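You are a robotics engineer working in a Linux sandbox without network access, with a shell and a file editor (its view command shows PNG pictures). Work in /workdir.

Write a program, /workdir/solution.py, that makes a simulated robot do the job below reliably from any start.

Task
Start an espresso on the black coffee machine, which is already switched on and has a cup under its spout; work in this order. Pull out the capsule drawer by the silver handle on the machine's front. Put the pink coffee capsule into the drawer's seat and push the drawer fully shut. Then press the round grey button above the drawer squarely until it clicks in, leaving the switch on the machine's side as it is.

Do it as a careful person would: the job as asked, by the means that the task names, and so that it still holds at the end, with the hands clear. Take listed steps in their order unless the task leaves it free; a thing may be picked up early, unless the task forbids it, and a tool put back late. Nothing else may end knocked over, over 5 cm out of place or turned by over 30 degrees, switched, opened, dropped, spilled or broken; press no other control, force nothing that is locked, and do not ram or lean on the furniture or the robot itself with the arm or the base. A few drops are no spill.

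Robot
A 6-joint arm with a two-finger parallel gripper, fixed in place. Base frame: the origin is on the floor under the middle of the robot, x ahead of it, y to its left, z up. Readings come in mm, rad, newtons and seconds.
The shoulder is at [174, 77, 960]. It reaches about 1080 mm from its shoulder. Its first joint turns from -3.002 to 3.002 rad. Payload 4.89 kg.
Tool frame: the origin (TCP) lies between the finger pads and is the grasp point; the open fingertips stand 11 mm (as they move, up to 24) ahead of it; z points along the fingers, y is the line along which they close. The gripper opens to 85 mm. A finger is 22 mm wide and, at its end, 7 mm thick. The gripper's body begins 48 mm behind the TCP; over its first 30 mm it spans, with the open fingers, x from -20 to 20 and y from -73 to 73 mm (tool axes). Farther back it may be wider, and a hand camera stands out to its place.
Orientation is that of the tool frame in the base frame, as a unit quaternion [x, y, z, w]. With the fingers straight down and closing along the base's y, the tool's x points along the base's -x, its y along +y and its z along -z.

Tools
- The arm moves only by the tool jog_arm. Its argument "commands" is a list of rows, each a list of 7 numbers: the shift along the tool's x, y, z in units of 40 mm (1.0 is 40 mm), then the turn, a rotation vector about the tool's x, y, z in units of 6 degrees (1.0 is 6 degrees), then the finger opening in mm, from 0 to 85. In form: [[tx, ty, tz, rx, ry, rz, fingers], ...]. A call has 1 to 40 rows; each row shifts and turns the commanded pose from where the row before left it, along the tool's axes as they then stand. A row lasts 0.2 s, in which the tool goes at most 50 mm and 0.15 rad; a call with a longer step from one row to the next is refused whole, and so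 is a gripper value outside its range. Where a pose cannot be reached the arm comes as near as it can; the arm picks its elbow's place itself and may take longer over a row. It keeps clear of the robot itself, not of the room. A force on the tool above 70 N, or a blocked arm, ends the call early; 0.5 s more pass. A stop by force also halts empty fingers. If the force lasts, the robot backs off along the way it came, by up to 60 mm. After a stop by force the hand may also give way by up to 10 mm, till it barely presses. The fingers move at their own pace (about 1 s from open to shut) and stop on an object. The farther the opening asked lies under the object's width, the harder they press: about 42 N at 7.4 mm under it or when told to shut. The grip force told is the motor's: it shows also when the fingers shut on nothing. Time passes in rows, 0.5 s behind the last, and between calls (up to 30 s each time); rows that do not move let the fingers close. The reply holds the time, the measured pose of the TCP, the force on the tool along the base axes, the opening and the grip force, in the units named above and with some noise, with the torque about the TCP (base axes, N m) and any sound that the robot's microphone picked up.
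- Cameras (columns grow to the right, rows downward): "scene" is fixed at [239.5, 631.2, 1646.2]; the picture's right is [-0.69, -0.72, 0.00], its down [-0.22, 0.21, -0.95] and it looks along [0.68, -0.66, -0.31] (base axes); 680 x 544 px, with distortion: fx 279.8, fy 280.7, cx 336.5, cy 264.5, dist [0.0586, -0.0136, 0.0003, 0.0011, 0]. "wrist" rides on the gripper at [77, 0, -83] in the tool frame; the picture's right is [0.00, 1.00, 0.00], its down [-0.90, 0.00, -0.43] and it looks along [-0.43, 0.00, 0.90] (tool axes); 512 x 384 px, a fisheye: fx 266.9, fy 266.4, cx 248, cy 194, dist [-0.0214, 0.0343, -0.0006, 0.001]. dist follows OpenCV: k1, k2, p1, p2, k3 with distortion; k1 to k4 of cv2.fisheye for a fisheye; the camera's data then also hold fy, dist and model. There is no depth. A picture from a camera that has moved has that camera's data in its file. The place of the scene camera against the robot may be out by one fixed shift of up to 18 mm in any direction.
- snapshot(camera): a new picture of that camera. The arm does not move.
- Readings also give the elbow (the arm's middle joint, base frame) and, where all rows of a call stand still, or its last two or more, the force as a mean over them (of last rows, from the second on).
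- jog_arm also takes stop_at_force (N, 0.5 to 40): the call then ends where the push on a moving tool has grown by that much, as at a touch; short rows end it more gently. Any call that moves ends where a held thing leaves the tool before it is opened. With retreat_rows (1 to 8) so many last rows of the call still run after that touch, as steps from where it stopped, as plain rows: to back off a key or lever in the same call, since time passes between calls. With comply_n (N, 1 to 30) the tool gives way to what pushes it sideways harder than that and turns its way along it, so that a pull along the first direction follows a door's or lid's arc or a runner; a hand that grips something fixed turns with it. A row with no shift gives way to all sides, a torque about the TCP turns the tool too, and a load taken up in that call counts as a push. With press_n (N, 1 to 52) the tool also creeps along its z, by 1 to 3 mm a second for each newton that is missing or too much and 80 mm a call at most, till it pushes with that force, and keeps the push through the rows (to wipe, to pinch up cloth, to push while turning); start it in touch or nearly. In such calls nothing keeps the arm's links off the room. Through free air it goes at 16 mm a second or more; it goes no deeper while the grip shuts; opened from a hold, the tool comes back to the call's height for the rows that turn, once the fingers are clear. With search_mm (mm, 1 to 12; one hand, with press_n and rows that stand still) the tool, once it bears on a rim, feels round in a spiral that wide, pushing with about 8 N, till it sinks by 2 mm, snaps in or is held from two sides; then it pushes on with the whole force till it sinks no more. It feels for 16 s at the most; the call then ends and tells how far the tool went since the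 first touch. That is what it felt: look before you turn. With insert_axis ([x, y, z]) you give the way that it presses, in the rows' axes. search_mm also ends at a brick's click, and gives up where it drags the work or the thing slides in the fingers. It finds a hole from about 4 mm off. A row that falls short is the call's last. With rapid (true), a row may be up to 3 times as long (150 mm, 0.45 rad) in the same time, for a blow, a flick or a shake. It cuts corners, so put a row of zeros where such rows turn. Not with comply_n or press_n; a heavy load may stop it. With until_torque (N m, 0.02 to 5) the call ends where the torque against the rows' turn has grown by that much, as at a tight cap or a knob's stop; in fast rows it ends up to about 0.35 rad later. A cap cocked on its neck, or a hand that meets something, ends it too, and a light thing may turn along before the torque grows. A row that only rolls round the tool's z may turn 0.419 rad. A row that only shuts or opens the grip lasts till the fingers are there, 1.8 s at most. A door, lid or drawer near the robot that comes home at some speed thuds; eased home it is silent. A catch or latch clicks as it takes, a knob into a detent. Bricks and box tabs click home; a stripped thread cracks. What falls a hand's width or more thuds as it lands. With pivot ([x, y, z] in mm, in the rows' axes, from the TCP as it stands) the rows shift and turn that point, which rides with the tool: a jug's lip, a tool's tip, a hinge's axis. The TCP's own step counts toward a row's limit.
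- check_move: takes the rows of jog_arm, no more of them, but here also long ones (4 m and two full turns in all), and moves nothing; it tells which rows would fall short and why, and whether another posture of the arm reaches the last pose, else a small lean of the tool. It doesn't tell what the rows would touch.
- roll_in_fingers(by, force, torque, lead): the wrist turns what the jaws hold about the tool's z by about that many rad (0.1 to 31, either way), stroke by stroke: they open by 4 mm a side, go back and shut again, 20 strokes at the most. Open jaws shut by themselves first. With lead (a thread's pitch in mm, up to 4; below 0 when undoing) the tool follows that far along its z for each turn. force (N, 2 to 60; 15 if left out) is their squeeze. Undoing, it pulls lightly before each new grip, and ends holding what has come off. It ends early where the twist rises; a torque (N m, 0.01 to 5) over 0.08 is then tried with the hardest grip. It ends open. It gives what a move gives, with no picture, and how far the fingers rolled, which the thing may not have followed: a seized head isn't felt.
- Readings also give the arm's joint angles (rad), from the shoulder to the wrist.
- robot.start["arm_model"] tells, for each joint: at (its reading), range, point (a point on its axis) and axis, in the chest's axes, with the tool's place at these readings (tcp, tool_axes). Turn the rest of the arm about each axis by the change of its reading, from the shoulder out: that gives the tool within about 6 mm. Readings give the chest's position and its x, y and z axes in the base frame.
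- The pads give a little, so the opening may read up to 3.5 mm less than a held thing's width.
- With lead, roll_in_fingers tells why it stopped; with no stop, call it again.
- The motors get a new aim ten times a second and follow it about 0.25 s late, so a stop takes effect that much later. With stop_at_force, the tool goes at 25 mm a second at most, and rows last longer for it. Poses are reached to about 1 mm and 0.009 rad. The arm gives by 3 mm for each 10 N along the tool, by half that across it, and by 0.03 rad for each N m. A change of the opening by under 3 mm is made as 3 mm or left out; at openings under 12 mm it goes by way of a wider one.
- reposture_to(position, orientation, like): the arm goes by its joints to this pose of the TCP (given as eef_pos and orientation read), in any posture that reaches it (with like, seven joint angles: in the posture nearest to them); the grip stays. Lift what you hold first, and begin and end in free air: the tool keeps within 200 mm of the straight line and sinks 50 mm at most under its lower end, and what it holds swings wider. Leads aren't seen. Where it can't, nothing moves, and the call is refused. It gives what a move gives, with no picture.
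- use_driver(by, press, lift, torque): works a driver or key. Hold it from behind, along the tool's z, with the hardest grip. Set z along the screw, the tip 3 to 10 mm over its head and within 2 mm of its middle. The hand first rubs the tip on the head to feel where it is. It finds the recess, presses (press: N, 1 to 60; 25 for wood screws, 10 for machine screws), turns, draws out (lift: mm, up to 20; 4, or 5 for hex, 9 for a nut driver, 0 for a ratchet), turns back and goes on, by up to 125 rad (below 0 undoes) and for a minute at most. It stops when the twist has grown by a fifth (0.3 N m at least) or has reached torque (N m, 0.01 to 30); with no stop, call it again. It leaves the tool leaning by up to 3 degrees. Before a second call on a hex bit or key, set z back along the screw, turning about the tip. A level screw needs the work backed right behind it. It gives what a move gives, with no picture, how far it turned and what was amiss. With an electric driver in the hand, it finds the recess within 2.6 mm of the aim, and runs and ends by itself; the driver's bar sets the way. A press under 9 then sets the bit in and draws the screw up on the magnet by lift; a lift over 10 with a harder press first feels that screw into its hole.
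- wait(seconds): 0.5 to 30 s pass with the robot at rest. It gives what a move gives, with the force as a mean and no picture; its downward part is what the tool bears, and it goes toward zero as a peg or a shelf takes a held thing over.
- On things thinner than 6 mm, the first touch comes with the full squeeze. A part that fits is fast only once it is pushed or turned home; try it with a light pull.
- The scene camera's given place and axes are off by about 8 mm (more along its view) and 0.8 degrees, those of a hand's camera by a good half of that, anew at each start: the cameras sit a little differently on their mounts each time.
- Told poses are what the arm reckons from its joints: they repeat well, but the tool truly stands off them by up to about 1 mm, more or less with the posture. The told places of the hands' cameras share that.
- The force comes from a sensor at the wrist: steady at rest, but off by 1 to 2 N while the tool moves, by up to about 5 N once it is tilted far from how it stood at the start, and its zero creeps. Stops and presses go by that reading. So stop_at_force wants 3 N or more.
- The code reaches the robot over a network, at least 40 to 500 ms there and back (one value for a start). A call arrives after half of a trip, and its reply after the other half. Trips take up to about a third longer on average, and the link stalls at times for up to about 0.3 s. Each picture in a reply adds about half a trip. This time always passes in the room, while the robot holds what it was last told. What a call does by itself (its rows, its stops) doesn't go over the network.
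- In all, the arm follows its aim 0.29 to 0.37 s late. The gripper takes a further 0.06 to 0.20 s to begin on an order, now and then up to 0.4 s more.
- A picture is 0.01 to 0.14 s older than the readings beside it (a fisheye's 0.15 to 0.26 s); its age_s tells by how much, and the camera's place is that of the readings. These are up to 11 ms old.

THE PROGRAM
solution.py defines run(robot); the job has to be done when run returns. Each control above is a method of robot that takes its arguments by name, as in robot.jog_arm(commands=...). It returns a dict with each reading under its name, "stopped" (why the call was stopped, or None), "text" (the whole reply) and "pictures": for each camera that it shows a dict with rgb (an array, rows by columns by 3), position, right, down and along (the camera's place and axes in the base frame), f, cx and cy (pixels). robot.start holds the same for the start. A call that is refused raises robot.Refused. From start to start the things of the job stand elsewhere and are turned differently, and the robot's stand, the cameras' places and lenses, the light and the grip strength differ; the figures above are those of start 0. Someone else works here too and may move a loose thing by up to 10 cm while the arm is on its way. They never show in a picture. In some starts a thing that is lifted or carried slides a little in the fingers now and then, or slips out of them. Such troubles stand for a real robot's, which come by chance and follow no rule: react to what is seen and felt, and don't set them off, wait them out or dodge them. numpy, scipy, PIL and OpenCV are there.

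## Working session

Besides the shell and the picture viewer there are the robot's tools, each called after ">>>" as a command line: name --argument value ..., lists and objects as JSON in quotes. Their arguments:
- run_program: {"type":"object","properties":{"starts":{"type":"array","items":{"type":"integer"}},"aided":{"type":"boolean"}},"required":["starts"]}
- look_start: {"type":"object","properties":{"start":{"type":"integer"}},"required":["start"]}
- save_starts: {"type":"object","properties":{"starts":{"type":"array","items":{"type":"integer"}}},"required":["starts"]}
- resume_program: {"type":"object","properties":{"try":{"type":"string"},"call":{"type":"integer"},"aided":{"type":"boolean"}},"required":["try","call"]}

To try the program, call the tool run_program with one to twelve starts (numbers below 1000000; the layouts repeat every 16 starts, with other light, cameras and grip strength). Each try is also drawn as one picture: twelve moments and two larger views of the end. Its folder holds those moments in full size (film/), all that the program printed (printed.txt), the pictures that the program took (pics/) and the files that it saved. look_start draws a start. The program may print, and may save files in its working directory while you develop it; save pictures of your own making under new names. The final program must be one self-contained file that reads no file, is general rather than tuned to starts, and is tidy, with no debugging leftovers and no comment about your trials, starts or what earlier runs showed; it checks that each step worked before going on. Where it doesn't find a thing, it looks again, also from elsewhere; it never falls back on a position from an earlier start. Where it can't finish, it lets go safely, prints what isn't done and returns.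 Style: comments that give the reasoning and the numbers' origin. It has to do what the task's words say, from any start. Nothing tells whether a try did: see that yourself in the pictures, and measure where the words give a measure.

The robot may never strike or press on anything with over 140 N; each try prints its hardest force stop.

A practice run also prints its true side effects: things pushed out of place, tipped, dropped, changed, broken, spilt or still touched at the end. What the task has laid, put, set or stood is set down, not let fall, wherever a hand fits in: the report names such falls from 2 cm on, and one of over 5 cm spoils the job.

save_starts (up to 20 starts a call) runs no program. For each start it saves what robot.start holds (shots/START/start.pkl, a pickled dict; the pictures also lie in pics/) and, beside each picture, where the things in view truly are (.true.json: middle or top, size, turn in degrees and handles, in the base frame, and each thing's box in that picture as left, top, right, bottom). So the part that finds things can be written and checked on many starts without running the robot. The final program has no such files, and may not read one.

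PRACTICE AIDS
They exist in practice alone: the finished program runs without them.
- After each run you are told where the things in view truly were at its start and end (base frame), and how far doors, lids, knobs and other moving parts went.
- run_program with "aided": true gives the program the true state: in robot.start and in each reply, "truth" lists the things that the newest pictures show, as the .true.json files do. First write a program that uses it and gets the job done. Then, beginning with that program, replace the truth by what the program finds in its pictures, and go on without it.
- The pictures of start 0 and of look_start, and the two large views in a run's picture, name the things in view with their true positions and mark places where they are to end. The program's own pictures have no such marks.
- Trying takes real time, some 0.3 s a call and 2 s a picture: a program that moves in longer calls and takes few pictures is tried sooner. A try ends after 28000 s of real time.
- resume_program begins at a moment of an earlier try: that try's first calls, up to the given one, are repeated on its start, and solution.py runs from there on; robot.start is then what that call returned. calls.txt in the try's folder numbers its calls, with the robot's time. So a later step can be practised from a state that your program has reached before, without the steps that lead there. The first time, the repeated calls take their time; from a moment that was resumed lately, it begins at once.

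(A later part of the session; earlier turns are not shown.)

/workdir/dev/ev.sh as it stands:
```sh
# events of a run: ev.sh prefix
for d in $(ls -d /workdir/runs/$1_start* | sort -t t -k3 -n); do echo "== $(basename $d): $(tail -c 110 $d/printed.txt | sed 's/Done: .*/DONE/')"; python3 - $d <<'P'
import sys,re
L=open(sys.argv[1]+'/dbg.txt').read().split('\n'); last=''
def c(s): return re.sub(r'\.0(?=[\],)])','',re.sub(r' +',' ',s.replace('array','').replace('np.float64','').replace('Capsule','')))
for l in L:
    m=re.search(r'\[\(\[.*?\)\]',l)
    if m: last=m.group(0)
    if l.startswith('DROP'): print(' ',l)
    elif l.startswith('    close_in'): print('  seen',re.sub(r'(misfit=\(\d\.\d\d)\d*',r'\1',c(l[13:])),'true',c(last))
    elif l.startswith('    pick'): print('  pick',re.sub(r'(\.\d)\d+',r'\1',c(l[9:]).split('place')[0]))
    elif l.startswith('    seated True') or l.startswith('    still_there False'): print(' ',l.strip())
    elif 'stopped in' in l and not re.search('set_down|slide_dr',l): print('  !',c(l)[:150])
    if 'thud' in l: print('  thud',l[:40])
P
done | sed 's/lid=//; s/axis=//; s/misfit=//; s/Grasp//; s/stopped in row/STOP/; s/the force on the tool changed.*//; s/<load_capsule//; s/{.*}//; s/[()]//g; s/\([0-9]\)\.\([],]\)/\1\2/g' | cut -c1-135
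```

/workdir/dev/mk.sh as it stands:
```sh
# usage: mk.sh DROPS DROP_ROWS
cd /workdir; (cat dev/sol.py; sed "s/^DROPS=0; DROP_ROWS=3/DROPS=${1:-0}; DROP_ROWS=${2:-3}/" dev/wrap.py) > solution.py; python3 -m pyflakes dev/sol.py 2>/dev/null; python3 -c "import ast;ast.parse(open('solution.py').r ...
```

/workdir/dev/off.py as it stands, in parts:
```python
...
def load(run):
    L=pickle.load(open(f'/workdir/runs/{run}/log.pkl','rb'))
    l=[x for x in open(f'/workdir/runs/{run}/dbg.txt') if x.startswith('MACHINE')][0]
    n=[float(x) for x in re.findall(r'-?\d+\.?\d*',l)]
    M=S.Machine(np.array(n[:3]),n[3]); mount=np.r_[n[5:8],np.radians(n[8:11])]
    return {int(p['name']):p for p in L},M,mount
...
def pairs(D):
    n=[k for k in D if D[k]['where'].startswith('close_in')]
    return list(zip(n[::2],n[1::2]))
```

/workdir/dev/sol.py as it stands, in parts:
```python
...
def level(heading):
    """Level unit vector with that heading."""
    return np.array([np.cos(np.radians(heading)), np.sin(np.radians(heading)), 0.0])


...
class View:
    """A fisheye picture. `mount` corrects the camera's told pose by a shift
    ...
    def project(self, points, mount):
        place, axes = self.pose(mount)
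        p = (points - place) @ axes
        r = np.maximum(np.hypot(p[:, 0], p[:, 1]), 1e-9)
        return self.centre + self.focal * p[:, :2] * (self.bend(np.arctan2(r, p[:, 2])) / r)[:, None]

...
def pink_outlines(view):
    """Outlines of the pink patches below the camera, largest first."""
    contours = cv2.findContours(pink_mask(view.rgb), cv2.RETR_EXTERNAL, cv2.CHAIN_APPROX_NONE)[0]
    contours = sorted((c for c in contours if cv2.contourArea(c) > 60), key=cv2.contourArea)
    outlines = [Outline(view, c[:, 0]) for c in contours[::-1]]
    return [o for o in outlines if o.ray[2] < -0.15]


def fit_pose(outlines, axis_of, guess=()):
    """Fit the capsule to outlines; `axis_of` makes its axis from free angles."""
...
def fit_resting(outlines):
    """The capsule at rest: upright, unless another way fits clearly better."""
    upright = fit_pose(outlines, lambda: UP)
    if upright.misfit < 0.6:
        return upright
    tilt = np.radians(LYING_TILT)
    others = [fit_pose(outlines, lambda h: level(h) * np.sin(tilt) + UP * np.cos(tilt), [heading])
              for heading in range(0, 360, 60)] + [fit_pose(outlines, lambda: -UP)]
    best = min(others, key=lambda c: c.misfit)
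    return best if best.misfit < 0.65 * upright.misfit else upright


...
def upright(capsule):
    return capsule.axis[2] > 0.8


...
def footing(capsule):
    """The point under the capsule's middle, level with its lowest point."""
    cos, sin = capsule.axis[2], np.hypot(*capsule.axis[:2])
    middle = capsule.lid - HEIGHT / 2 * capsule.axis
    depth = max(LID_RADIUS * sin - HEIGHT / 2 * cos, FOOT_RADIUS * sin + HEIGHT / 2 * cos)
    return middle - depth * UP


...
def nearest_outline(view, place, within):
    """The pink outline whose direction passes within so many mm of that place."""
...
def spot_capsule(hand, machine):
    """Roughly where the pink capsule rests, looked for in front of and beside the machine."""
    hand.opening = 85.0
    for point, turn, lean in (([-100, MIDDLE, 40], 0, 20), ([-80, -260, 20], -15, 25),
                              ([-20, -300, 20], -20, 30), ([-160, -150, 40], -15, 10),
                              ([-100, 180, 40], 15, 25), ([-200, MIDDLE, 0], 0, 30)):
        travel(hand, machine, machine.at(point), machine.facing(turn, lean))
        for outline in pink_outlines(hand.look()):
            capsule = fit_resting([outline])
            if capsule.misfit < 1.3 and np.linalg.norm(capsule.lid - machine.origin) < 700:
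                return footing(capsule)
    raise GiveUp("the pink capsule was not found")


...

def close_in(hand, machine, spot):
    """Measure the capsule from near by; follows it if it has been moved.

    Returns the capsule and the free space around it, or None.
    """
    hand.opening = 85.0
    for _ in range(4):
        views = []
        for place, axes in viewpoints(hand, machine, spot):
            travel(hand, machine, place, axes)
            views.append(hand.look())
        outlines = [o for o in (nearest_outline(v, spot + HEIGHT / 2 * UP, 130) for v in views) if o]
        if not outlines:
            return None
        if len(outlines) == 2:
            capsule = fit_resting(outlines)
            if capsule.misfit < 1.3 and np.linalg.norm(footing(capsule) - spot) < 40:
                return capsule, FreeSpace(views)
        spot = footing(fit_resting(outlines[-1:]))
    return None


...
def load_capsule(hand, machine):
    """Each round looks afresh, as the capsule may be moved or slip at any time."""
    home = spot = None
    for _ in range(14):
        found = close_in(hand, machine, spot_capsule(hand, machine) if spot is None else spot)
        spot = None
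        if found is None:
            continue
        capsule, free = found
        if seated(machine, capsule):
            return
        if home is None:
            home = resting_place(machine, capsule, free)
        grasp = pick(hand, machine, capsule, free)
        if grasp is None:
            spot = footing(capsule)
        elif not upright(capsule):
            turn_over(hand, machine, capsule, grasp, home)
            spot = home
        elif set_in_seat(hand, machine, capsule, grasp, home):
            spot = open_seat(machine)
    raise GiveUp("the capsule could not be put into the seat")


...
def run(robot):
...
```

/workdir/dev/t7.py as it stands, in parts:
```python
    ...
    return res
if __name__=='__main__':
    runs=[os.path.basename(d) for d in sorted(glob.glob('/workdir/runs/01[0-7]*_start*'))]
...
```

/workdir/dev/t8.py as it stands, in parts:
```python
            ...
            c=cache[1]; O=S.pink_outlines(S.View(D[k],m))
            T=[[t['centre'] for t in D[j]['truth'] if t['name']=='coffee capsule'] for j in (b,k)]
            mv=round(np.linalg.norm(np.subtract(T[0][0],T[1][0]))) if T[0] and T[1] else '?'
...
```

View /workdir/pics/m.png

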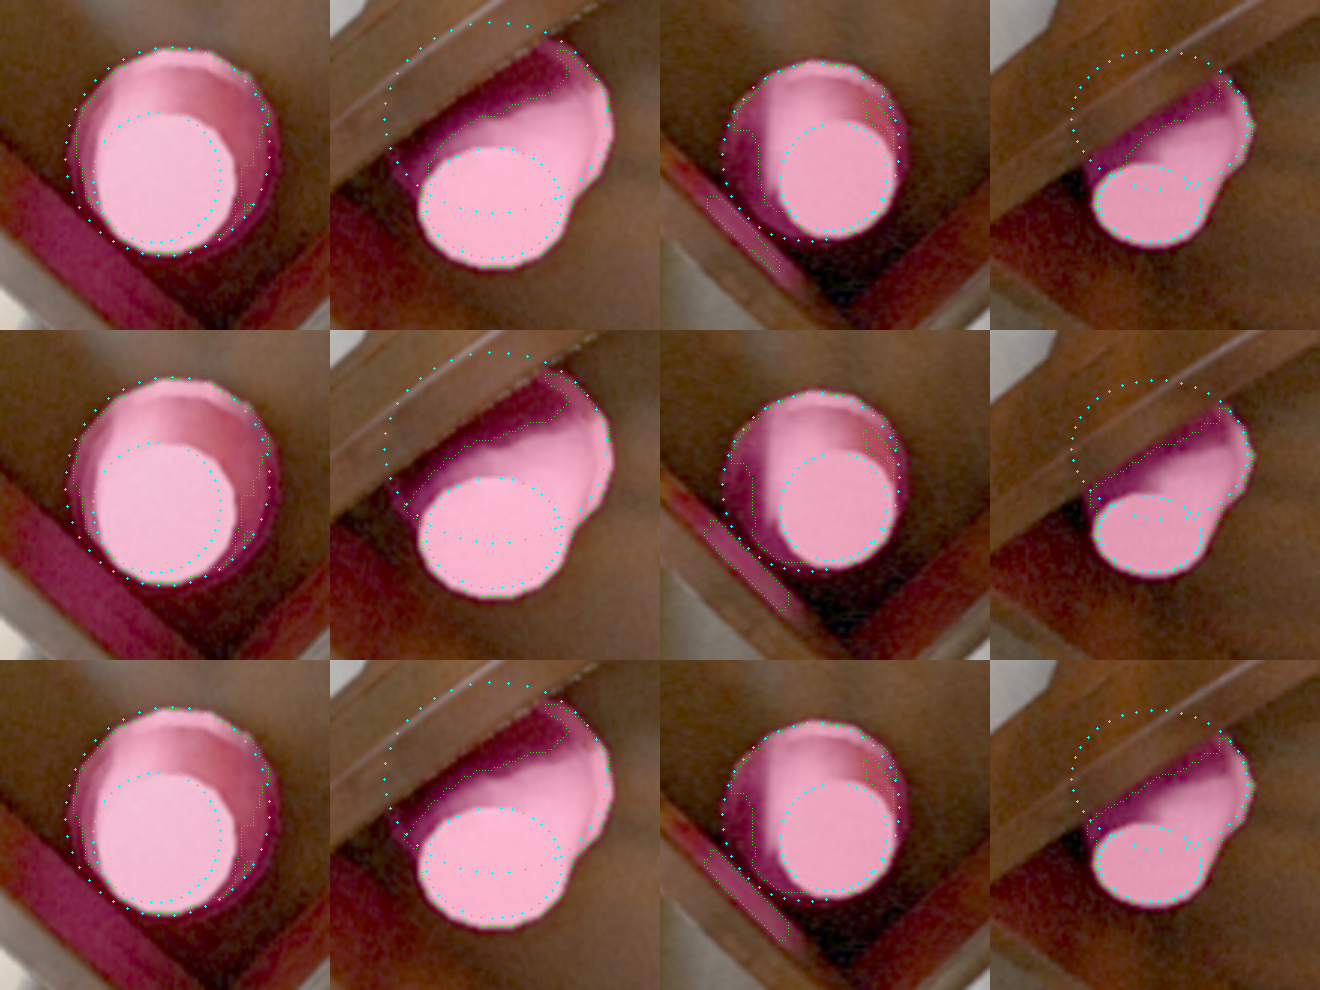

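```bash
cd /workdir/dev && cat > t10.py <<'E'
from off import *
import glob,os
from multiprocessing import Pool
def job(run):
    try: D,M,m=load(run)
    except Exception: return []
    res=[]; seen=set()
    for a,b in pairs(D):
        T=[[t for t in D[k]['truth'] if t['name']=='coffee capsule'] for k in (a,b)]
        if not T[0] or not T[1]: continue
        moved=round(np.linalg.norm(np.subtract(T[0][0]['centre'],T[1][0]['centre'])))
        t=T[1][0]; key=(moved,)+tuple(t['centre'])
        if key in seen: continue
        seen.add(key)
        V=[S.View(D[k],m) for k in (a,b)]
        O=[S.nearest_outline(v,np.array(t['centre']),130) for v in V]
        if None in O: continue
        up=S.fit_pose(O,lambda:S.UP); tilt=np.radians(S.LYING_TILT)
        ly=min([S.fit_pose(O, lambda h: S.level(h) * np.sin(tilt) + S.UP * np.cos(tilt), [h]) for h in range(0,360,60)],key=lambda c:c.misfit)
        dn=S.fit_pose(O,lambda:-S.UP)
        res.append((t['tilt'],moved,round(up.misfit,2),round(ly.misfit,2),round(dn.misfit,2),run[:3]+run[9:],a))
    return res
if __name__=='__main__':
    runs=[os.path.basename(d) for d in sorted(glob.glob('/workdir/runs/01[6-9]*_start*'))]
    with Pool(2) as P: R=sum(P.map(job,runs),[])
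    for r in sorted(R): print(*[float(x) if isinstance(x,np.floating) else x for x in r],end=' | ')
E
OMP_NUM_THREADS=1 python3 t10.py
```

```text
0 0 0.36 1.41 1.48 01743 34 | 0 0 0.37 1.06 1.61 01640 159 | 0 0 0.38 1.08 1.62 01643 33 | 0 0 0.41 1.59 1.48 01840 55 | 0 0 0.43 1.04 1.66 01634 36 | 0 0 0.43 1.14 1.72 01638 188 | 0 0 0.45 1.04 1.65 01640 35 | 0 0 0.46 1.05 1.66 01634 177 | 0 0 0.48 1.09 1.76 01638 46 | 0 0 0.48 1.12 1.73 01638 35 | 0 0 0.48 1.18 1.7 01639 41 | 0 0 0.49 0.98 1.66 01643 44 | 0 0 0.49 1.46 1.73 01738 47 | 0 0 0.5 1.52 1.53 01840 35 | 0 0 0.51 1.07 1.71 01634 47 | 0 0 0.52 1.11 1.7 01637 36 | 0 0 0.52 1.44 1.56 01843 140 | 0 0 0.53 1.66 1.46 01827 34 | 0 0 0.54 1.36 1.61 01739 81 | 0 0 0.54 1.59 1.56 01843 34 | 0 0 0.55 1.55 1.62 01838 139 | 0 0 0.56 1.31 1.57 01843 159 | 0 0 0.56 1.46 1.54 01834 135 | 0 0 0.57 1.32 1.58 01827 45 | 0 0 0.58 1.39 1.49 01827 91 | 0 0 0.6 1.38 1.58 01834 154 | 0 0 0.6 1.55 1.59 01834 37 | 0 0 0.6 1.55 1.66 01738 36 | 0 0 0.6 1.73 1.52 01859 35 | 0 0 0.61 1.47 1.64 01737 76 | 0 0 0.65 1.43 1.67 01838 158 | 0 0 0.66 1.48 1.62 01737 37 | 0 0 0.66 1.74 1.7 01838 36 | 0 0 0.67 1.37 1.51 01840 74 | 0 0 0.68 1.37 1.66 01744 142 | 0 0 0.7 1.44 1.69 01738 243 | 0 0 0.7 1.8 1.61 01739 62 | 0 0 0.73 1.61 1.58 01827 72 | 0 0 0.74 1.69 1.69 01739 42 | 0 0 0.75 1.26 1.72 01639 52 | 0 0 0.75 1.47 1.66 01744 34 | 0 0 0.75 1.56 1.65 01737 57 | 0 0 0.91 1.62 1.59 01838 47 | 75 0 1.13 0.49 1.54 01643 116 | 75 0 1.22 0.4 1.55 01634 96 | 75 0 1.26 0.46 1.59 01643 162 | 75 0 1.27 0.49 1.58 01634 154 | 75 0 1.27 0.52 1.55 01640 136 | 75 0 1.29 0.31 1.56 01640 92 | 75 0 1.29 0.34 1.66 01638 121 | 75 0 1.32 0.32 1.64 01843 117 | 75 0 1.37 0.54 1.73 01834 112 | 75 0 1.43 0.58 1.62 01638 165 | 75 0 1.43 0.64 1.54 01834 92 | 75 0 1.44 0.44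 1.8 01738 149 | 75 0 1.46 0.51 1.75 01744 100 | 75 0 1.48 0.5 1.85 01838 116 | 75 0 1.5 0.83 1.37 01643 139 | 75 0 1.56 1.0 1.31 01743 85 | 75 0 1.59 0.58 1.46 01843 95 | 75 0 1.61 0.57 1.52 01744 80 | 75 0 1.61 0.97 1.51 01738 129 | 75 0 1.66 0.63 1.3 01640 114 | 75 0 1.66 0.74 1.52 01838 96 | 75 0 1.68 0.54 1.51 01744 54 | 75 0 1.68 0.64 1.3 01634 118 | 75 0 1.69 0.86 1.49 01843 55 | 75 0 1.79 0.59 1.37 01638 143 | 75 0 1.89 0.47 1.47 01639 78 | 180 0 1.46 1.17 0.34 01743 58 | 180 0 1.56 1.41 0.48 01738 74 | 180 0 1.58 1.47 0.88 01834 57 | 180 0 1.77 1.53 1.0 01838 73 | 180 0 1.78 1.76 1.46 01859 55 | 180 0 1.9 1.46 0.42 01634 73 | 180 0 1.95 1.43 0.5 01637 56 | 180 0 2.06 1.68 0.38 01640 55 | 180 0 2.22 1.56 0.68 01638 72 | 180 0 2.58 1.74 0.59 01643 72 | 
```

```bash
cd /workdir/dev && cat > t11.py <<'E'
from off import *
import glob,os
for d in sorted(glob.glob('/workdir/runs/01[0-9]*_start*')):
    run=os.path.basename(d)
    try: D,M,m=load(run)
    except Exception: continue
    r=[]; seen=set()
    for k,p in D.items():
        if not p.get('where','').startswith('spot_capsule'): continue
        t=[t for t in p['truth'] if t['name']=='coffee capsule']
        v=S.View(p,m); O=S.pink_outlines(v)
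        if not O: r.append('none'); continue
        key=tuple(t[0]['centre']) if t else 0
        if key in seen: continue
        seen.add(key)
        c=S.fit_resting(O[:1]); px=v.project(c.lid[None],m)[0]
        r.append(f"px{px.round()} err{(S.footing(c)-np.r_[t[0]['centre'][:2],1024.5]).round() if t else S.footing(c)} {c.misfit:.2f} t{t[0]['tilt'] if t else ''}")
    print(run[:3],run[9:],*r)
E
OMP_NUM_THREADS=1 python3 t11.py
```

```text
010 16 px[ 53. 201.] err[ 3. -4. -3.] 0.32 t0
010 17 px[ 57. 191.] err[ 9. -9. -8.] 0.19 t0
010 18 px[ 27. 200.] err[ 6. -8. -8.] 0.29 t0
010 19 px[ 73. 205.] err[ 3. -4. -3.] 0.31 t0
010 20 px[ 42. 195.] err[  7. -11. -10.] 0.28 t0
010 21 px[ 34. 202.] err[  8. -11.  -8.] 0.21 t0
010 22 px[ 42. 202.] err[ 6. -8. -7.] 0.27 t0 px[ 44. 205.] err[  8. -11.  -9.] 0.21 t75
010 23 px[ 81. 195.] err[11. -0. -7.] 0.42 t0
010 24 px[ 71. 200.] err[ 3. -4. -4.] 0.29 t0
010 25 px[ 24. 191.] err[-1.  2.  0.] 0.22 t0
010 26 px[ 60. 205.] err[ 5. -6. -6.] 0.34 t0
010 27 px[ 25. 189.] err[  6. -12.  -9.] 0.21 t0
013 22 px[ 40. 202.] err[ 5. -7. -6.] 0.25 t0
013 25 px[ 25. 193.] err[-0.  2. -1.] 0.29 t0
013 28 px[ 33. 201.] err[ 2. -0. -1.] 0.23 t0
013 29 px[ 45. 199.] err[ 6. -5. -6.] 0.29 t0
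013 30 px[ 71. 198.] err[ 9. -9. -7.] 0.40 t0
013 31 px[ 62. 197.] err[ 4. -3. -4.] 0.27 t0
013 32 px[ 57. 196.] err[ 3. -4. -5.] 0.22 t0
013 33 px[ 61. 199.] err[ 6. -6. -6.] 0.28 t0
013 35 px[ 74. 202.] err[ 5. -4. -5.] 0.24 t0
013 36 px[ 44. 199.] err[  9. -13. -12.] 0.26 t0
016 34 px[ 34. 198.] err[ 6. -8. -8.] 0.22 t0 px[ 83. 223.] err[ 8. -7. -9.] 0.23 t180
016 37 px[ 27. 206.] err[ 2. -2. -4.] 0.19 t0 px[ 20. 188.] err[-0.  2. -2.] 0.09 t180
016 38 px[ 33. 203.] err[ 7. -8. -8.] 0.17 t0 px[102. 241.] err[ 46. -40. -43.] 1.11 t180
016 39 px[ 74. 195.] err[ 13.  -1. -10.] 0.45 t0 px[ 92. 210.] err[ 25.   1. -19.] 0.44 t75
016 40 px[ 76. 201.] err[ 5. -5. -5.] 0.30 t0 px[105. 219.] err[ 21. -17. -18.] 0.48 t180
016 43 px[ 26. 191.] err[  8. -12. -10.] 0.24 t0 px[106. 228.] err[ 52. -41. -42.] 0.63 t180
017 37 px[ 26. 204.] err[ 1. -0. -2.] 0.31 t0 px[ 36. 200.] err[ 1. -1. -3.] 0.24 t0
017 38 px[ 34. 205.] err[ 6. -6. -6.] 0.17 t0 px[ 51. 226.] err[ 14. -15. -11.] 0.27 t180
017 39 px[ 73. 195.] err[ 17.  -0. -14.] 0.36 t0 px[ 87. 196.] err[ 27.   1. -21.] 0.96 t0
017 43 px[ 27. 191.] err[  8. -12.  -9.] 0.28 t0 px[ 56. 213.] err[ 9. -7. -8.] 0.18 t180
017 44 px[ 32. 205.] err[ 2. -2. -2.] 0.27 t0 px[ 18. 202.] err[ 15. -23. -16.] 0.22 t75
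018 27 px[ 26. 188.] err[  6. -11. -10.] 0.21 t0 px[ 66. 208.] err[ 3. -4. -6.] 0.22 t0
018 34 px[ 35. 197.] err[ 7. -9. -9.] 0.23 t0 px[ 23. 183.] err[ 23. -23. -24.] 0.60 t180
018 38 px[ 33. 203.] err[ 8. -8. -7.] 0.18 t0 px[ 99. 234.] err[ 19. -20. -23.] 1.04 t180
018 40 px[ 77. 202.] err[ 5. -5. -5.] 0.32 t0 px[ 81. 190.] err[ 8. -8. -8.] 0.35 t0
018 43 px[ 27. 192.] err[ 10. -13. -11.] 0.23 t0 px[  9. 186.] err[ 21. -37. -25.] 0.32 t75
018 59 px[ 17. 186.] err[  6. -12.  -8.] 0.20 t0 px[  9. 178.] err[ 32. -40. -34.] 1.17 t180
```

```bash
cd /workdir/dev && python3 - <<'E'
s=open('sol.py').read()
def rep(a,b):
    global s
    assert s.count(a)==1,(s.count(a),a)
    s=s.replace(a,b)
rep('''"""The capsule at rest: upright, unless another way fits clearly better."""''','''"""The capsule at rest: upright, on its side or on its lid, whichever fits best."""''')
rep('''    best = min(others, key=lambda c: c.misfit)
    return best if best.misfit < 0.65 * upright.misfit else upright
''','''    return min([upright] + others, key=lambda c: c.misfit)
''')
rep('''    if upright.misfit < 0.6:
''','''    if upright.misfit < 0.7:    # a wrong way of resting misses by a pixel or more
''')
rep('capsule.misfit < 1.3 and np.linalg.norm(capsule.lid - machine.origin) < 700','capsule.misfit < 1.6 and np.linalg.norm(capsule.lid - machine.origin) < 700')
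rep('''def close_in(hand, machine, spot):
    """Measure the capsule from near by; follows it if it has been moved.

    Returns the capsule and the free space around it, or None.
    """
    hand.opening = 85.0
    for _ in range(4):
        views = []
''','''def close_in(hand, machine, spot, floor):
    """Measure the capsule from near by; follows it if it has been moved.

    Returns the capsule and the free space around it, or None.
    """
    hand.opening = 85.0
    # A poor fit means that it was moved between the views or, if it stays poor, is half hidden.
    for limit in (1.1, 1.3, 1.5, 1.6):
        # A half-hidden capsule seems farther off and lower than it is.
        spot, views = np.r_[spot[:2], max(spot[2], floor)], []
''')
rep('capsule.misfit < 1.3 and np.linalg.norm(footing(capsule) - spot) < 40','capsule.misfit < limit and np.linalg.norm(footing(capsule) - spot) < 40')
rep('''        found = close_in(hand, machine, spot_capsule(hand, machine) if spot is None else spot)
''','''        if spot is None:
            spot = spot_capsule(hand, machine)
        found = close_in(hand, machine, spot, 0.0 if home is None else home[2])
''')
open('sol.py','w').write(s)
E
bash mk.sh 1 4
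```

```text
(no output)
```

>>> run_program --starts '[59,60,61,62,63,64]' --aided true

```text
start 59: the program ran to its end; ended at 301 s after 171 calls; force stops 0; side effects: none; picture: runs/019_start59/film.png
truly, at the start (base frame, mm): capsule drawer middle [847.0, -175.0, 1118.0], slid to 0.0 (shut 0.0, open 110.0); coffee capsule middle [795.0, -520.0, 1040.0], turned 51.0 degrees; capsule seat top [854.0, -175.0, 1105.0], turned -90.0 degrees; brew button middle [787.0, -155.0, 1185.0], slid to -0.0 (shut 0.0, open 4.0)
truly, at the end (base frame, mm): capsule drawer middle [847.0, -175.0, 1118.0], slid to 0.0 (shut 0.0, open 110.0); coffee capsule middle [855.0, -175.0, 1120.0], turned 101.0 degrees; capsule seat top [854.0, -175.0, 1105.0], turned -90.0 degrees; brew button middle [787.0, -155.0, 1185.0], slid to -0.0 (shut 0.0, open 4.0); espresso cup middle [845.0, -186.0, 1008.0], turned -90.0 degrees; coffee capsule middle [782.0, -350.0, 1040.0], turned -90.0 degrees; coffee capsule middle [842.0, -350.0, 1040.0], turned -90.0 degrees; coffee machine switch middle [940.0, -92.0, 1070.0], turned to 70.0 degrees (shut 0.0, open 70.0); coffee capsule middle [900.0, -370.0, 1040.0], turned -90.0 degrees; roll of interfacing tape middle [674.0, 30.0, 867.0], turned -90.0 degrees; sugar box middle [970.0, -380.0, 1067.0], turned -100.0 degrees; pack of insoles middle [995.0, 99.0, 1209.0], turned -88.0 degrees
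truly, parts that move: capsule drawer slides from 0 (shut) to 110 (open) mm: 0 at the start, 0 to 110 on the way, 0 at the end; brew button slides from 0 (shut) to 4 (open) mm: -0 at the start, -0 to 4 on the way, -0 at the end; coffee machine switch turns from 0 (shut) to 70 (open) degrees: 70 at the start, 70 to 70 on the way, 70 at the end
Done: the capsule is in, the drawer is shut and the button has clicked.

start 60: the program ran to its end; ended at 331 s after 155 calls; force stops 0; side effects: none; picture: runs/019_start60/film.png
truly, at the start (base frame, mm): capsule drawer middle [797.0, -75.0, 1118.0], slid to 0.0 (shut 0.0, open 110.0); coffee capsule middle [772.0, -422.0, 1040.0], turned 88.0 degrees; capsule seat top [804.0, -75.0, 1105.0], turned -90.0 degrees; brew button middle [737.0, -55.0, 1185.0], slid to -0.0 (shut 0.0, open 4.0)
truly, at the end (base frame, mm): capsule drawer middle [797.0, -75.0, 1118.0], slid to 0.0 (shut 0.0, open 110.0); coffee capsule middle [805.0, -75.0, 1120.0], turned 34.0 degrees; capsule seat top [804.0, -75.0, 1105.0], turned -90.0 degrees; brew button middle [737.0, -55.0, 1185.0], slid to -0.0 (shut 0.0, open 4.0); espresso cup middle [795.0, -86.0, 1008.0], turned -90.0 degrees; coffee capsule middle [761.0, -245.0, 1040.0], turned -93.0 degrees; coffee machine switch middle [890.0, 8.0, 1070.0], turned to 70.0 degrees (shut 0.0, open 70.0); coffee capsule middle [822.0, -250.0, 1040.0], turned -90.0 degrees; roll of interfacing tape middle [624.0, 130.0, 867.0], turned -90.0 degrees; coffee capsule middle [880.0, -270.0, 1040.0], turned -90.0 degrees; pack of insoles middle [945.0, 199.0, 1209.0], turned -88.0 degrees
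truly, parts that move: capsule drawer slides from 0 (shut) to 110 (open) mm: 0 at the start, 0 to 110 on the way, 0 at the end; brew button slides from 0 (shut) to 4 (open) mm: -0 at the start, -0 to 4 on the way, -0 at the end; coffee machine switch turns from 0 (shut) to 70 (open) degrees: 70 at the start, 70 to 70 on the way, 70 at the end
Done: the capsule is in, the drawer is shut and the button has clicked.

start 61: the program ran to its end; ended at 285 s after 140 calls; force stops 0; side effects: none; picture: runs/019_start61/film.png
truly, at the start (base frame, mm): capsule drawer middle [797.0, -125.0, 1118.0], slid to 0.0 (shut 0.0, open 110.0); coffee capsule middle [765.0, -425.0, 1040.0], turned 160.0 degrees; capsule seat top [804.0, -125.0, 1105.0], turned -90.0 degrees; brew button middle [737.0, -105.0, 1185.0], slid to -0.0 (shut 0.0, open 4.0); fitting room curtain middle [361.0, -636.0, 1135.0], its own corners [[1119.0, -622.0, 22.0], [-404.0, -707.0, 23.0], [-340.0, -635.0, 2250.0], [1065.0, -635.0, 2250.0]], 3% lying open
truly, at the end (base frame, mm): capsule drawer middle [797.0, -125.0, 1118.0], slid to 0.0 (shut 0.0, open 110.0); coffee capsule middle [804.0, -125.0, 1120.0], turned 104.0 degrees; brew button middle [737.0, -105.0, 1185.0], slid to -0.0 (shut 0.0, open 4.0); espresso cup middle [795.0, -136.0, 1008.0], turned -90.0 degrees; coffee capsule middle [754.0, -300.0, 1040.0], turned -90.0 degrees; coffee machine switch middle [890.0, -42.0, 1070.0], turned to 70.0 degrees (shut 0.0, open 70.0); coffee capsule middle [814.0, -300.0, 1040.0], turned -90.0 degrees; coffee capsule middle [872.0, -320.0, 1040.0], turned -90.0 degrees; pack of insoles middle [945.0, 149.0, 1209.0], turned -88.0 degrees; sugar box middle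 [942.0, -330.0, 1067.0], turned -100.0 degrees
truly, parts that move: capsule drawer slides from 0 (shut) to 110 (open) mm: 0 at the start, 0 to 110 on the way, 0 at the end; brew button slides from 0 (shut) to 4 (open) mm: -0 at the start, -0 to 4 on the way, -0 at the end; coffee machine switch turns from 0 (shut) to 70 (open) degrees: 70 at the start, 70 to 70 on the way, 70 at the end
Done: the capsule is in, the drawer is shut and the button has clicked.

start 62: the program ran to its end; ended at 338 s after 182 calls; force stops 0; side effects: none; picture: runs/019_start62/film.png
truly, at the start (base frame, mm): capsule drawer middle [797.0, -125.0, 1118.0], slid to 0.0 (shut 0.0, open 110.0); coffee capsule middle [762.0, -369.0, 1040.0], turned 178.0 degrees; capsule seat top [804.0, -125.0, 1105.0], turned -90.0 degrees; brew button middle [737.0, -105.0, 1185.0], slid to -0.0 (shut 0.0, open 4.0)
truly, at the end (base frame, mm): capsule drawer middle [797.0, -125.0, 1118.0], slid to 0.0 (shut 0.0, open 110.0); coffee capsule middle [803.0, -124.0, 1120.0], turned -92.0 degrees; brew button middle [737.0, -105.0, 1185.0], slid to -0.0 (shut 0.0, open 4.0); espresso cup middle [795.0, -136.0, 1008.0], turned -90.0 degrees; coffee capsule middle [732.0, -296.0, 1040.0], turned -61.0 degrees; coffee capsule middle [788.0, -293.0, 1040.0], turned -90.0 degrees; coffee machine switch middle [890.0, -42.0, 1070.0], turned to 70.0 degrees (shut 0.0, open 70.0); coffee capsule middle [859.0, -320.0, 1040.0], turned -90.0 degrees; roll of interfacing tape middle [624.0, 80.0, 867.0], turned -90.0 degrees; sugar box middle [920.0, -330.0, 1067.0], turned -100.0 degrees; pack of insoles middle [945.0, 149.0, 1209.0], turned -88.0 degrees
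truly, parts that move: capsule drawer slides from 0 (shut) to 110 (open) mm: 0 at the start, 0 to 110 on the way, 0 at the end; brew button slides from 0 (shut) to 4 (open) mm: -0 at the start, -0 to 4 on the way, -0 at the end; coffee machine switch turns from 0 (shut) to 70 (open) degrees: 70 at the start, 70 to 70 on the way, 70 at the end
Done: the capsule is in, the drawer is shut and the button has clicked.

start 63: the program ran to its end; ended at 347 s after 174 calls; force stops 0; side effects: none; picture: runs/019_start63/film.png
truly, at the start (base frame, mm): capsule drawer middle [797.0, -125.0, 1118.0], slid to 0.0 (shut 0.0, open 110.0); coffee capsule middle [762.0, -402.0, 1040.0], turned -1.0 degrees; capsule seat top [804.0, -125.0, 1105.0], turned -90.0 degrees; brew button middle [737.0, -105.0, 1185.0], slid to -0.0 (shut 0.0, open 4.0)
truly, at the end (base frame, mm): capsule drawer middle [797.0, -125.0, 1118.0], slid to 0.0 (shut 0.0, open 110.0); coffee capsule middle [804.0, -124.0, 1120.0], turned -96.0 degrees; brew button middle [737.0, -105.0, 1185.0], slid to -0.0 (shut 0.0, open 4.0); espresso cup middle [795.0, -136.0, 1008.0], turned -90.0 degrees; coffee capsule middle [776.0, -305.0, 1040.0], turned -78.0 degrees; coffee machine switch middle [890.0, -42.0, 1070.0], turned to 70.0 degrees (shut 0.0, open 70.0); coffee capsule middle [820.0, -300.0, 1040.0], turned -87.0 degrees; roll of interfacing tape middle [624.0, 80.0, 867.0], turned -90.0 degrees; coffee capsule middle [874.0, -320.0, 1040.0], turned -90.0 degrees; pack of insoles middle [945.0, 149.0, 1209.0], turned -88.0 degrees; sugar box middle [944.0, -330.0, 1067.0], turned -100.0 degrees
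truly, parts that move: capsule drawer slides from 0 (shut) to 110 (open) mm: 0 at the start, 0 to 110 on the way, 0 at the end; brew button slides from 0 (shut) to 4 (open) mm: -0 at the start, -0 to 4 on the way, -0 at the end; coffee machine switch turns from 0 (shut) to 70 (open) degrees: 70 at the start, 70 to 70 on the way, 70 at the end
Done: the capsule is in, the drawer is shut and the button has clicked.

start 64: the program ran to its end; ended at 696 s after 385 calls; force stops 0; side effects: none; picture: runs/019_start64/film.png
truly, at the start (base frame, mm): capsule drawer middle [847.0, -175.0, 1118.0], slid to 0.0 (shut 0.0, open 110.0); coffee capsule middle [817.0, -456.0, 1040.0], turned -157.0 degrees; capsule seat top [854.0, -175.0, 1105.0], turned -90.0 degrees; brew button middle [787.0, -155.0, 1185.0], slid to -0.0 (shut 0.0, open 4.0)
truly, at the end (base frame, mm): capsule drawer middle [847.0, -175.0, 1118.0], slid to 0.0 (shut 0.0, open 110.0); coffee capsule middle [854.0, -174.0, 1120.0], turned -3.0 degrees; brew button middle [787.0, -155.0, 1185.0], slid to -0.0 (shut 0.0, open 4.0); espresso cup middle [845.0, -186.0, 1008.0], turned -90.0 degrees; coffee capsule middle [806.0, -350.0, 1040.0], turned -90.0 degrees; coffee machine switch middle [940.0, -92.0, 1070.0], turned to 70.0 degrees (shut 0.0, open 70.0); coffee capsule middle [866.0, -350.0, 1040.0], turned -90.0 degrees; roll of interfacing tape middle [674.0, 30.0, 867.0], turned -90.0 degrees; coffee capsule middle [924.0, -370.0, 1040.0], turned -90.0 degrees; pack of insoles middle [995.0, 99.0, 1209.0], turned -88.0 degrees; sugar box middle [994.0, -380.0, 1067.0], turned -100.0 degrees
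truly, parts that move: capsule drawer slides from 0 (shut) to 110 (open) mm: 0 at the start, 0 to 110 on the way, 0 at the end; brew button slides from 0 (shut) to 4 (open) mm: -0 at the start, -0 to 4 on the way, -0 at the end; coffee machine switch turns from 0 (shut) to 70 (open) degrees: 70 at the start, 70 to 70 on the way, 70 at the end
Done: the capsule is in, the drawer is shut and the button has clicked.
```

```bash
cd /workdir && bash dev/ev.sh 019 | sed -n '/start62/,$p' | cut -c1-110
```

```text
== 019_start62: DONE
  seen [ 761.6, -369.8, 1055.7], [0, 0, 1], 0.48 true [[762, -369, 1040], 0, 178]
  pick heading=-15.5, lean=25, 
  DROP 1
  seen [ 796. , -339.8, 1024.6], [-0, -0, -1], 1.02 true [[796, -339, 1040], 180, 169]
  ! 68 113.2 pick  [791.7, -344.4, 1069.6] F [-0.1, 0.4, 0.5] w 62.6 0.1 STOP 8: 
  ! 74 124.6 pick  [796.4, -334, 1077.4] F [-0.3, -1.8, 0.5] w 62.6 0.1 STOP 6: 
  ! 80 135.8 pick  [790.8, -342.3, 1074] F [0, 1, 0.4] w 62.6 0.6 STOP 7: 
  ! 86 146.4 pick  [794.8, -333.9, 1077.3] F [-0.9, -0.7, 0.2] w 62.6 0.0 STOP 6: 
  pick heading=-60.5, lean=32, 
  seen [ 792.6, -368. , 1045.7], [1. , 0.1, 0.3], 0.91 true [[778, -369, 1042], 75, 109]
  pick heading=-82.3, lean=25, 
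  seen [ 779.8, -360.9, 1045.5], [-0.5, 0.8, 0.3], 0.42 true [[788, -373, 1042], 75, -136]
  pick heading=-56.7, lean=25, 
  ! 140 252.9 turn_over [786.4, -370, 1113.8] F [-0.2, 0.6, -0.6] w 38.4 0.1 STOP 11: the held thing left the 
  seen [ 788.6, -395.3, 1055.3], [0, 0, 1], 0.56 true [[789, -395, 1040], 0, -122]
  pick heading=-30.5, lean=25, 
  seen [ 692.7, -123.9, 1135.8], [0, 0, 1], 0.63 true [[693, -124, 1120], 0, -92]
  seated True
== 019_start63: DONE
  seen [ 761.6, -401.3, 1056.6], [0, 0, 1], 0.58 true [[762, -402, 1040], 0, -1]
  pick heading=-30.1, lean=25, 
  DROP 3
  seen [ 733.3, -333.6, 1020. ], [-0, -0, -1], 1.34 true [[729, -332, 1040], 180, 143]
  ! 74 132.2 pick  [728.1, -332.7, 1068.8] F [-0.5, -0.3, -0.2] w 62.0 0.2 STOP 7: the force on the tool chang
  pick heading=-0.1, lean=25, 
  seen [ 789.5, -406.9, 1045.6], [1. , 0.1, 0.3], 0.62 true [[775, -409, 1042], 75, -95]
  pick heading=-83.8, lean=25, 
  seen [ 778.9, -391.6, 1046.4], [-0.5, 0.8, 0.3], 0.43 true [[787, -405, 1042], 75, 20]
  pick heading=-58.4, lean=25, 
  seen [ 785.6, -400.4, 1056.2], [0, 0, 1], 0.60 true [[786, -401, 1040], 0, -140]
  pick heading=-45.1, lean=25, 
  seen [ 693.4, -124.1, 1136.5], [0, 0, 1], 0.53 true [[694, -124, 1120], 0, -96]
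  seated True
== 019_start64: DONE
  seen [ 815.9, -455.7, 1056.3], [0, 0, 1], 0.77 true [[817, -456, 1040], 0, -157]
  still_there False
  pick None
  seen [ 867.5, -428.5, 1056.3], [0, 0, 1], 0.76 true [[869, -429, 1040], 0, -155]
  pick heading=-30.4, lean=25, 
  DROP 1
  seen [ 862.9, -491.7, 1025.4], [-0, -0, -1], 0.60 true [[864, -492, 1040], 180, -166]
  pick heading=-30.4, lean=25, 
  ! 85 161.5 turn_over [840.9, -455.9, 1115.5] F [0.8, -0.4, -0.6] w 24.0 0.0 STOP 8: the held thing left the 
  seen [ 893. , -430.7, 1025.6], [-0, -0, -1], 0.55 true [[894, -431, 1040], 180, 117]
  pick heading=-15.4, lean=25, 
  ! 109 203.0 travel<turn_over [840.9, -455.4, 1115.9] F [1, -0.3, -0.2] w 24.0 0.1 STOP 6: the held thing lef
  seen [ 860.5, -430.9, 1025.6], [-0, -0, -1], 0.63 true [[862, -431, 1040], 180, 107]
  ! 125 232.7 pick [854.4, -429.4, 1094.2] F [1.6, -0.2, -0.2] w 24.5 0.0 STOP 5: the held thing left the tool
  pick None
  seen [ 864.2, -429.2, 1025.8], [-0, -0, -1], 0.60 true [[866, -430, 1040], 180, 101]
  ! 141 259.5 pick [858.8, -427.5, 1110.7] F [0.9, 0.2, -1] w 24.5 0.0 STOP 7: the held thing left the tool; t
  pick None
  seen [ 862.5, -412.9, 1025.9], [-0, -0, -1], 0.66 true [[864, -413, 1040], 180, 133]
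  pick heading=29.5, lean=25, 
  seen [ 840.6, -459. , 1045. ], [0.9, 0.3, 0.3], 0.84 true [[827, -463, 1042], 75, -73]
  pick heading=-73.2, lean=25, 
  seen [ 837.2, -442.6, 1046.3], [-0.2, 0.9, 0.3], 0.63 true [[842, -457, 1042], 75, 15]
  pick heading=-75.9, lean=25, 
  ! 204 392.4 turn_over [841.3, -455.9, 1115.5] F [2, 0.4, -1.8] w 39.2 0.1 STOP 14: the held thing left the t
  seen [ 847.6, -566.2, 1045. ], [-0.2, -0.9, 0.3], 0.56 true [[851, -551, 1042], 75, -51]
  ! 231 428.0 pick  [844.6, -550.5, 1086.3] F [2.3, 0, 0.3] w 62.5 0.1 STOP 4: 
  ! 240 437.0 pick  [844.4, -551.7, 1086.2] F [1, -0.2, 0] w 62.0 0.1 STOP 4: 
  ! 252 447.4 pick  [845.5, -547.4, 1084.9] F [1.6, 1.2, -0.9] w 62.0 0.1 STOP 4: 
  ! 260 456.9 pick  [846.1, -546.8, 1079.3] F [1.4, 1.4, -1] w 62.0 0.0 STOP 5: 
  ! 267 468.2 pick  [847.5, -546.4, 1075] F [0.9, 1.9, -1] w 62.0 0.0 STOP 6: 
  ! 273 478.2 pick  [845.5, -549.7, 1086.1] F [2.1, 0.1, 0.2] w 62.5 0.5 STOP 4: 
  ! 281 487.8 pick  [842.5, -553.6, 1086.1] F [1.3, 0.3, 0.3] w 62.0 0.1 STOP 5: 
  pick heading=-75.4, lean=40, 
  seen [ 834.4, -525.3, 1045. ], [-0.2, -1. , 0.3], 0.78 true [[838, -510, 1042], 75, -150]
  pick heading=-9.9, lean=25, 
  seen [ 830.4, -459.3, 1045.3], [-0.9, -0.2, 0.3], 0.59 true [[846, -456, 1042], 75, 143]
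  pick heading=13.3, lean=25, 
  seen [ 839.1, -455.6, 1056.2], [0, 0, 1], 0.84 true [[840, -456, 1040], 0, -34]
  pick heading=-30.4, lean=25, 
  seen [ 743.2, -173.8, 1136.2], [0, 0, 1], 0.65 true [[744, -174, 1120], 0, -3]
  seated True
```

```bash
cd /workdir && grep -v PIC runs/019_start64/dbg.txt | grep -v '^    ' | awk '$1>=76 && $1<=145 || $1>=195 && $1<=206' | sed 's/<load_capsule//; s/\[110.0, -0.0\]//' | grep -v close_in | grep -v spot_caps| cut -c1-190; grep -v PIC runs/019_start62/dbg.txt | grep -v '^    ' | awk '$1>=132 && $1<=142' | sed 's/<load_capsule//; s/\[110.0, -0.0\]//'| cut -c1-190
```

```text
76 141.1 pick  [858.2, -488.4, 1144.6] F [0.2, 0.8, -0.2] w 62.0 0.0   [([864.0, -492.0, 1040.0], 180, -166.0)] 
77 143.5 pick  [856.9, -488.7, 1095.9] F [0.5, -0.6, 0.0] w 62.0 0.1   [([864.0, -492.0, 1040.0], 180, -166.0)] 
79 147.2 pick {'stop_at_force': 4} [858.0, -489.0, 1054.1] F [0.3, 0.8, -0.4] w 62.0 0.0   [([864.0, -492.0, 1040.0], 180, -166.0)] 
81 149.6 pick  [858.0, -489.0, 1054.0] F [0.1, 0.6, -0.4] w 40.0 23.7   [([864.0, -492.0, 1041.0], 180, -166.0)] 
82 152.4 pick  [858.0, -489.0, 1115.0] F [0.5, 0.8, -1.1] w 40.0 24.3   [([864.0, -492.0, 1101.0], 180, -166.0)] 
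83 155.0 travel<turn_over  [840.5, -456.0, 1115.5] F [1.0, -0.3, 0.0] w 40.0 24.0   [([847.0, -454.0, 1102.0], 180, -125.0)] 
84 159.0 turn_over  [840.8, -455.6, 1115.5] F [0.4, 0.0, -0.8] w 40.0 23.8   [([848.0, -454.0, 1102.0], 145, 150.0)] 
85 161.5 turn_over  [840.9, -455.9, 1115.5] F [0.8, -0.4, -0.6] w 24.0 0.0  stopped in row 8: the held thing left the tool; the commanded pose is now the measured one [([894.0, -431.0, 1040.
86 164.5 turn_over  [841.4, -455.6, 1135.4] F [0.6, -0.5, -0.5] w 24.0 0.0   [([894.0, -431.0, 1040.0], 180, 117.0)] 
87 168.3 turn_over  [841.1, -455.7, 1135.1] F [1.0, -0.3, 0.0] w 24.0 0.1   [([894.0, -431.0, 1040.0], 180, 117.0)] 
102 190.0 pick  [886.9, -428.3, 1145.8] F [1.2, 0.0, 0.0] w 62.0 0.1   [([894.0, -431.0, 1040.0], 180, 117.0)] 
103 192.4 pick  [887.7, -429.9, 1095.3] F [0.5, 0.1, 0.0] w 62.0 0.1   [([894.0, -431.0, 1040.0], 180, 117.0)] 
105 196.0 pick {'stop_at_force': 4} [887.5, -429.2, 1053.4] F [0.5, 0.4, -0.2] w 62.0 0.2   [([894.0, -431.0, 1040.0], 180, 117.0)] 
107 198.5 pick  [887.4, -429.2, 1053.4] F [0.6, 0.7, -0.2] w 40.5 23.7   [([894.0, -431.0, 1041.0], 180, 117.0)] 
108 201.2 pick  [887.4, -429.2, 1115.2] F [0.8, 0.2, -1.0] w 40.5 23.6   [([894.0, -431.0, 1102.0], 180, 117.0)] 
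109 203.0 travel<turn_over  [840.9, -455.4, 1115.9] F [1.0, -0.3, -0.2] w 24.0 0.1  stopped in row 6: the held thing left the tool; the commanded pose is now the measured one [([863.0, -431.
110 206.7 turn_over  [841.0, -455.6, 1135.9] F [1.0, -0.4, 0.0] w 24.0 0.1   [([862.0, -431.0, 1040.0], 180, 107.0)] 
111 210.5 turn_over  [841.1, -455.5, 1135.7] F [0.3, 0.0, -0.8] w 24.0 0.1   [([862.0, -431.0, 1040.0], 180, 107.0)] 
119 222.6 pick  [854.3, -428.9, 1145.7] F [0.9, 0.1, -0.2] w 62.0 0.1   [([862.0, -431.0, 1040.0], 180, 107.0)] 
120 225.0 pick  [855.3, -429.6, 1095.4] F [0.9, 0.7, 0.4] w 62.0 0.1   [([862.0, -431.0, 1040.0], 180, 107.0)] 
122 228.5 pick {'stop_at_force': 4} [855.5, -429.4, 1053.9] F [1.6, 0.0, -0.3] w 62.0 0.0   [([862.0, -431.0, 1040.0], 180, 107.0)] 
124 231.0 pick  [855.5, -429.4, 1053.9] F [1.8, 0.0, -0.1] w 40.5 23.6   [([862.0, -431.0, 1041.0], 180, 107.0)] 
125 232.7 pick  [854.4, -429.4, 1094.2] F [1.6, -0.2, -0.2] w 24.5 0.0  stopped in row 5: the held thing left the tool; the commanded pose is now the measured one [([866.0, -430.0, 1040.0], 
126 234.9 pick  [854.3, -429.4, 1094.6] F [1.7, -0.3, 0.1] w 62.5 0.0   [([866.0, -430.0, 1040.0], 180, 101.0)] 
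127 237.3 pick  [855.2, -429.4, 1145.0] F [1.2, 0.3, -0.4] w 62.5 0.0   [([866.0, -430.0, 1040.0], 180, 101.0)] 
135 248.9 pick  [857.9, -427.6, 1145.4] F [1.6, 0.2, -1.0] w 62.5 0.1   [([866.0, -430.0, 1040.0], 180, 101.0)] 
136 251.3 pick  [858.6, -427.1, 1096.7] F [1.2, 0.4, -0.3] w 62.5 0.0   [([866.0, -430.0, 1040.0], 180, 101.0)] 
138 254.9 pick {'stop_at_force': 4} [858.6, -427.7, 1053.5] F [1.1, -0.1, 0.4] w 62.5 0.1   [([866.0, -430.0, 1040.0], 180, 101.0)] 
140 257.4 pick  [858.6, -427.7, 1053.5] F [0.9, -0.1, 0.6] w 40.0 23.8   [([866.0, -429.0, 1041.0], 180, 101.0)] 
141 259.5 pick  [858.8, -427.5, 1110.7] F [0.9, 0.2, -1.0] w 24.5 0.0  stopped in row 7: the held thing left the tool; the commanded pose is now the measured one [([864.0, -413.0, 1040.0], 1
142 261.7 pick  [858.9, -427.5, 1110.8] F [1.0, 0.0, -0.9] w 62.5 0.2   [([864.0, -413.0, 1040.0], 180, 133.0)] 
143 263.7 pick  [858.6, -427.7, 1145.5] F [0.8, 0.2, -1.0] w 62.5 0.0   [([864.0, -413.0, 1040.0], 180, 133.0)] 
195 370.5 pick  [835.8, -439.9, 1144.3] F [0.3, 0.4, -0.8] w 62.0 0.0   [([842.0, -457.0, 1042.0], 75, 15.0)] 
196 372.9 pick  [836.3, -440.2, 1093.6] F [0.5, 0.2, -0.8] w 62.0 0.1   [([842.0, -457.0, 1042.0], 75, 15.0)] 
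198 376.5 pick {'stop_at_force': 4} [836.5, -440.1, 1052.4] F [1.1, 0.6, -1.4] w 62.0 0.1   [([842.0, -457.0, 1042.0], 75, 15.0)] 
200 379.0 pick  [836.4, -440.1, 1052.6] F [1.0, 0.6, -1.4] w 45.5 18.2   [([842.0, -458.0, 1042.0], 75, 15.0)] 
201 381.8 pick  [837.1, -439.3, 1113.9] F [1.4, 0.2, -2.0] w 45.5 18.4   [([842.0, -456.0, 1103.0], 75, 15.0)] 
202 385.0 travel<turn_over  [840.8, -456.3, 1115.3] F [0.8, 0.3, -2.0] w 45.5 18.5   [([859.0, -460.0, 1105.0], 74, 76.0)] 
203 388.9 turn_over  [840.8, -456.3, 1115.1] F [2.0, -0.6, -1.6] w 45.5 18.2   [([846.0, -469.0, 1100.0], 54, -14.0)] 
204 392.4 turn_over  [841.3, -455.9, 1115.5] F [2.0, 0.4, -1.8] w 39.2 0.1  stopped in row 14: the held thing left the tool; the commanded pose is now the measured one [([851.0, -551.0, 1042
205 396.4 turn_over  [841.7, -455.5, 1136.1] F [1.3, -0.2, -1.4] w 39.2 0.0   [([851.0, -551.0, 1042.0], 75, -51.0)] 
206 400.4 turn_over  [841.6, -455.6, 1136.1] F [1.6, -0.8, -1.1] w 39.2 0.1   [([851.0, -551.0, 1042.0], 75, -51.0)] 
132 237.5 pick  [778.3, -358.6, 1143.2] F [-0.4, 0.0, -0.7] w 61.9 0.0   [([788.0, -373.0, 1042.0], 75, -136.0)] 
133 239.7 pick  [778.7, -358.8, 1094.3] F [-0.4, 0.2, -0.2] w 61.9 0.0   [([788.0, -373.0, 1042.0], 75, -136.0)] 
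135 242.7 pick {'stop_at_force': 4} [777.8, -358.1, 1050.6] F [-0.8, -0.2, 0.0] w 61.9 0.1   [([788.0, -373.0, 1042.0], 75, -136.0)] 
137 245.2 pick  [777.8, -358.1, 1050.8] F [-0.7, 0.2, 0.2] w 45.6 19.0   [([788.0, -373.0, 1042.0], 75, -135.0)] 
138 247.8 pick  [778.1, -358.5, 1113.8] F [-0.8, -0.1, -0.9] w 45.6 18.4   [([788.0, -373.0, 1105.0], 75, -135.0)] 
139 250.1 travel<turn_over  [786.8, -370.8, 1114.8] F [-0.6, 1.2, -0.8] w 45.6 18.2   [([805.0, -374.0, 1106.0], 75, -91.0)] 
140 252.9 turn_over  [786.4, -370.0, 1113.8] F [-0.2, 0.6, -0.6] w 38.4 0.1  stopped in row 11: the held thing left the tool; the commanded pose is now the measured one [([789.0, -395.0, 104
141 257.0 turn_over  [786.0, -370.0, 1114.1] F [-0.3, 2.1, -0.3] w 38.4 0.0   [([789.0, -395.0, 1040.0], 0, -122.0)] 
142 260.7 turn_over  [786.7, -370.6, 1134.4] F [-0.4, 0.8, -0.6] w 38.4 0.1   [([789.0, -395.0, 1040.0], 0, -122.0)] 
```

```bash
cd /workdir && python3 -m pyflakes dev/sol.py; python3 - <<'E'
import ast,re
s=open('dev/sol.py').read(); t=ast.parse(s)
names=[n.name for n in ast.walk(t) if isinstance(n,(ast.FunctionDef,ast.ClassDef))]+[x.id for n in t.body if isinstance(n,ast.Assign) for tt in n.targets for x in ast.walk(tt) if isinstance(x,ast.Name)]
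print([n for n in names if len(re.findall(r'\b'+n+r'\b',s))<2])
print(max(len(l) for l in s.split('\n')))
E
cp dev/sol.py solution.py
```

```text
['run']
109
python3.13: No module named pyflakes
```

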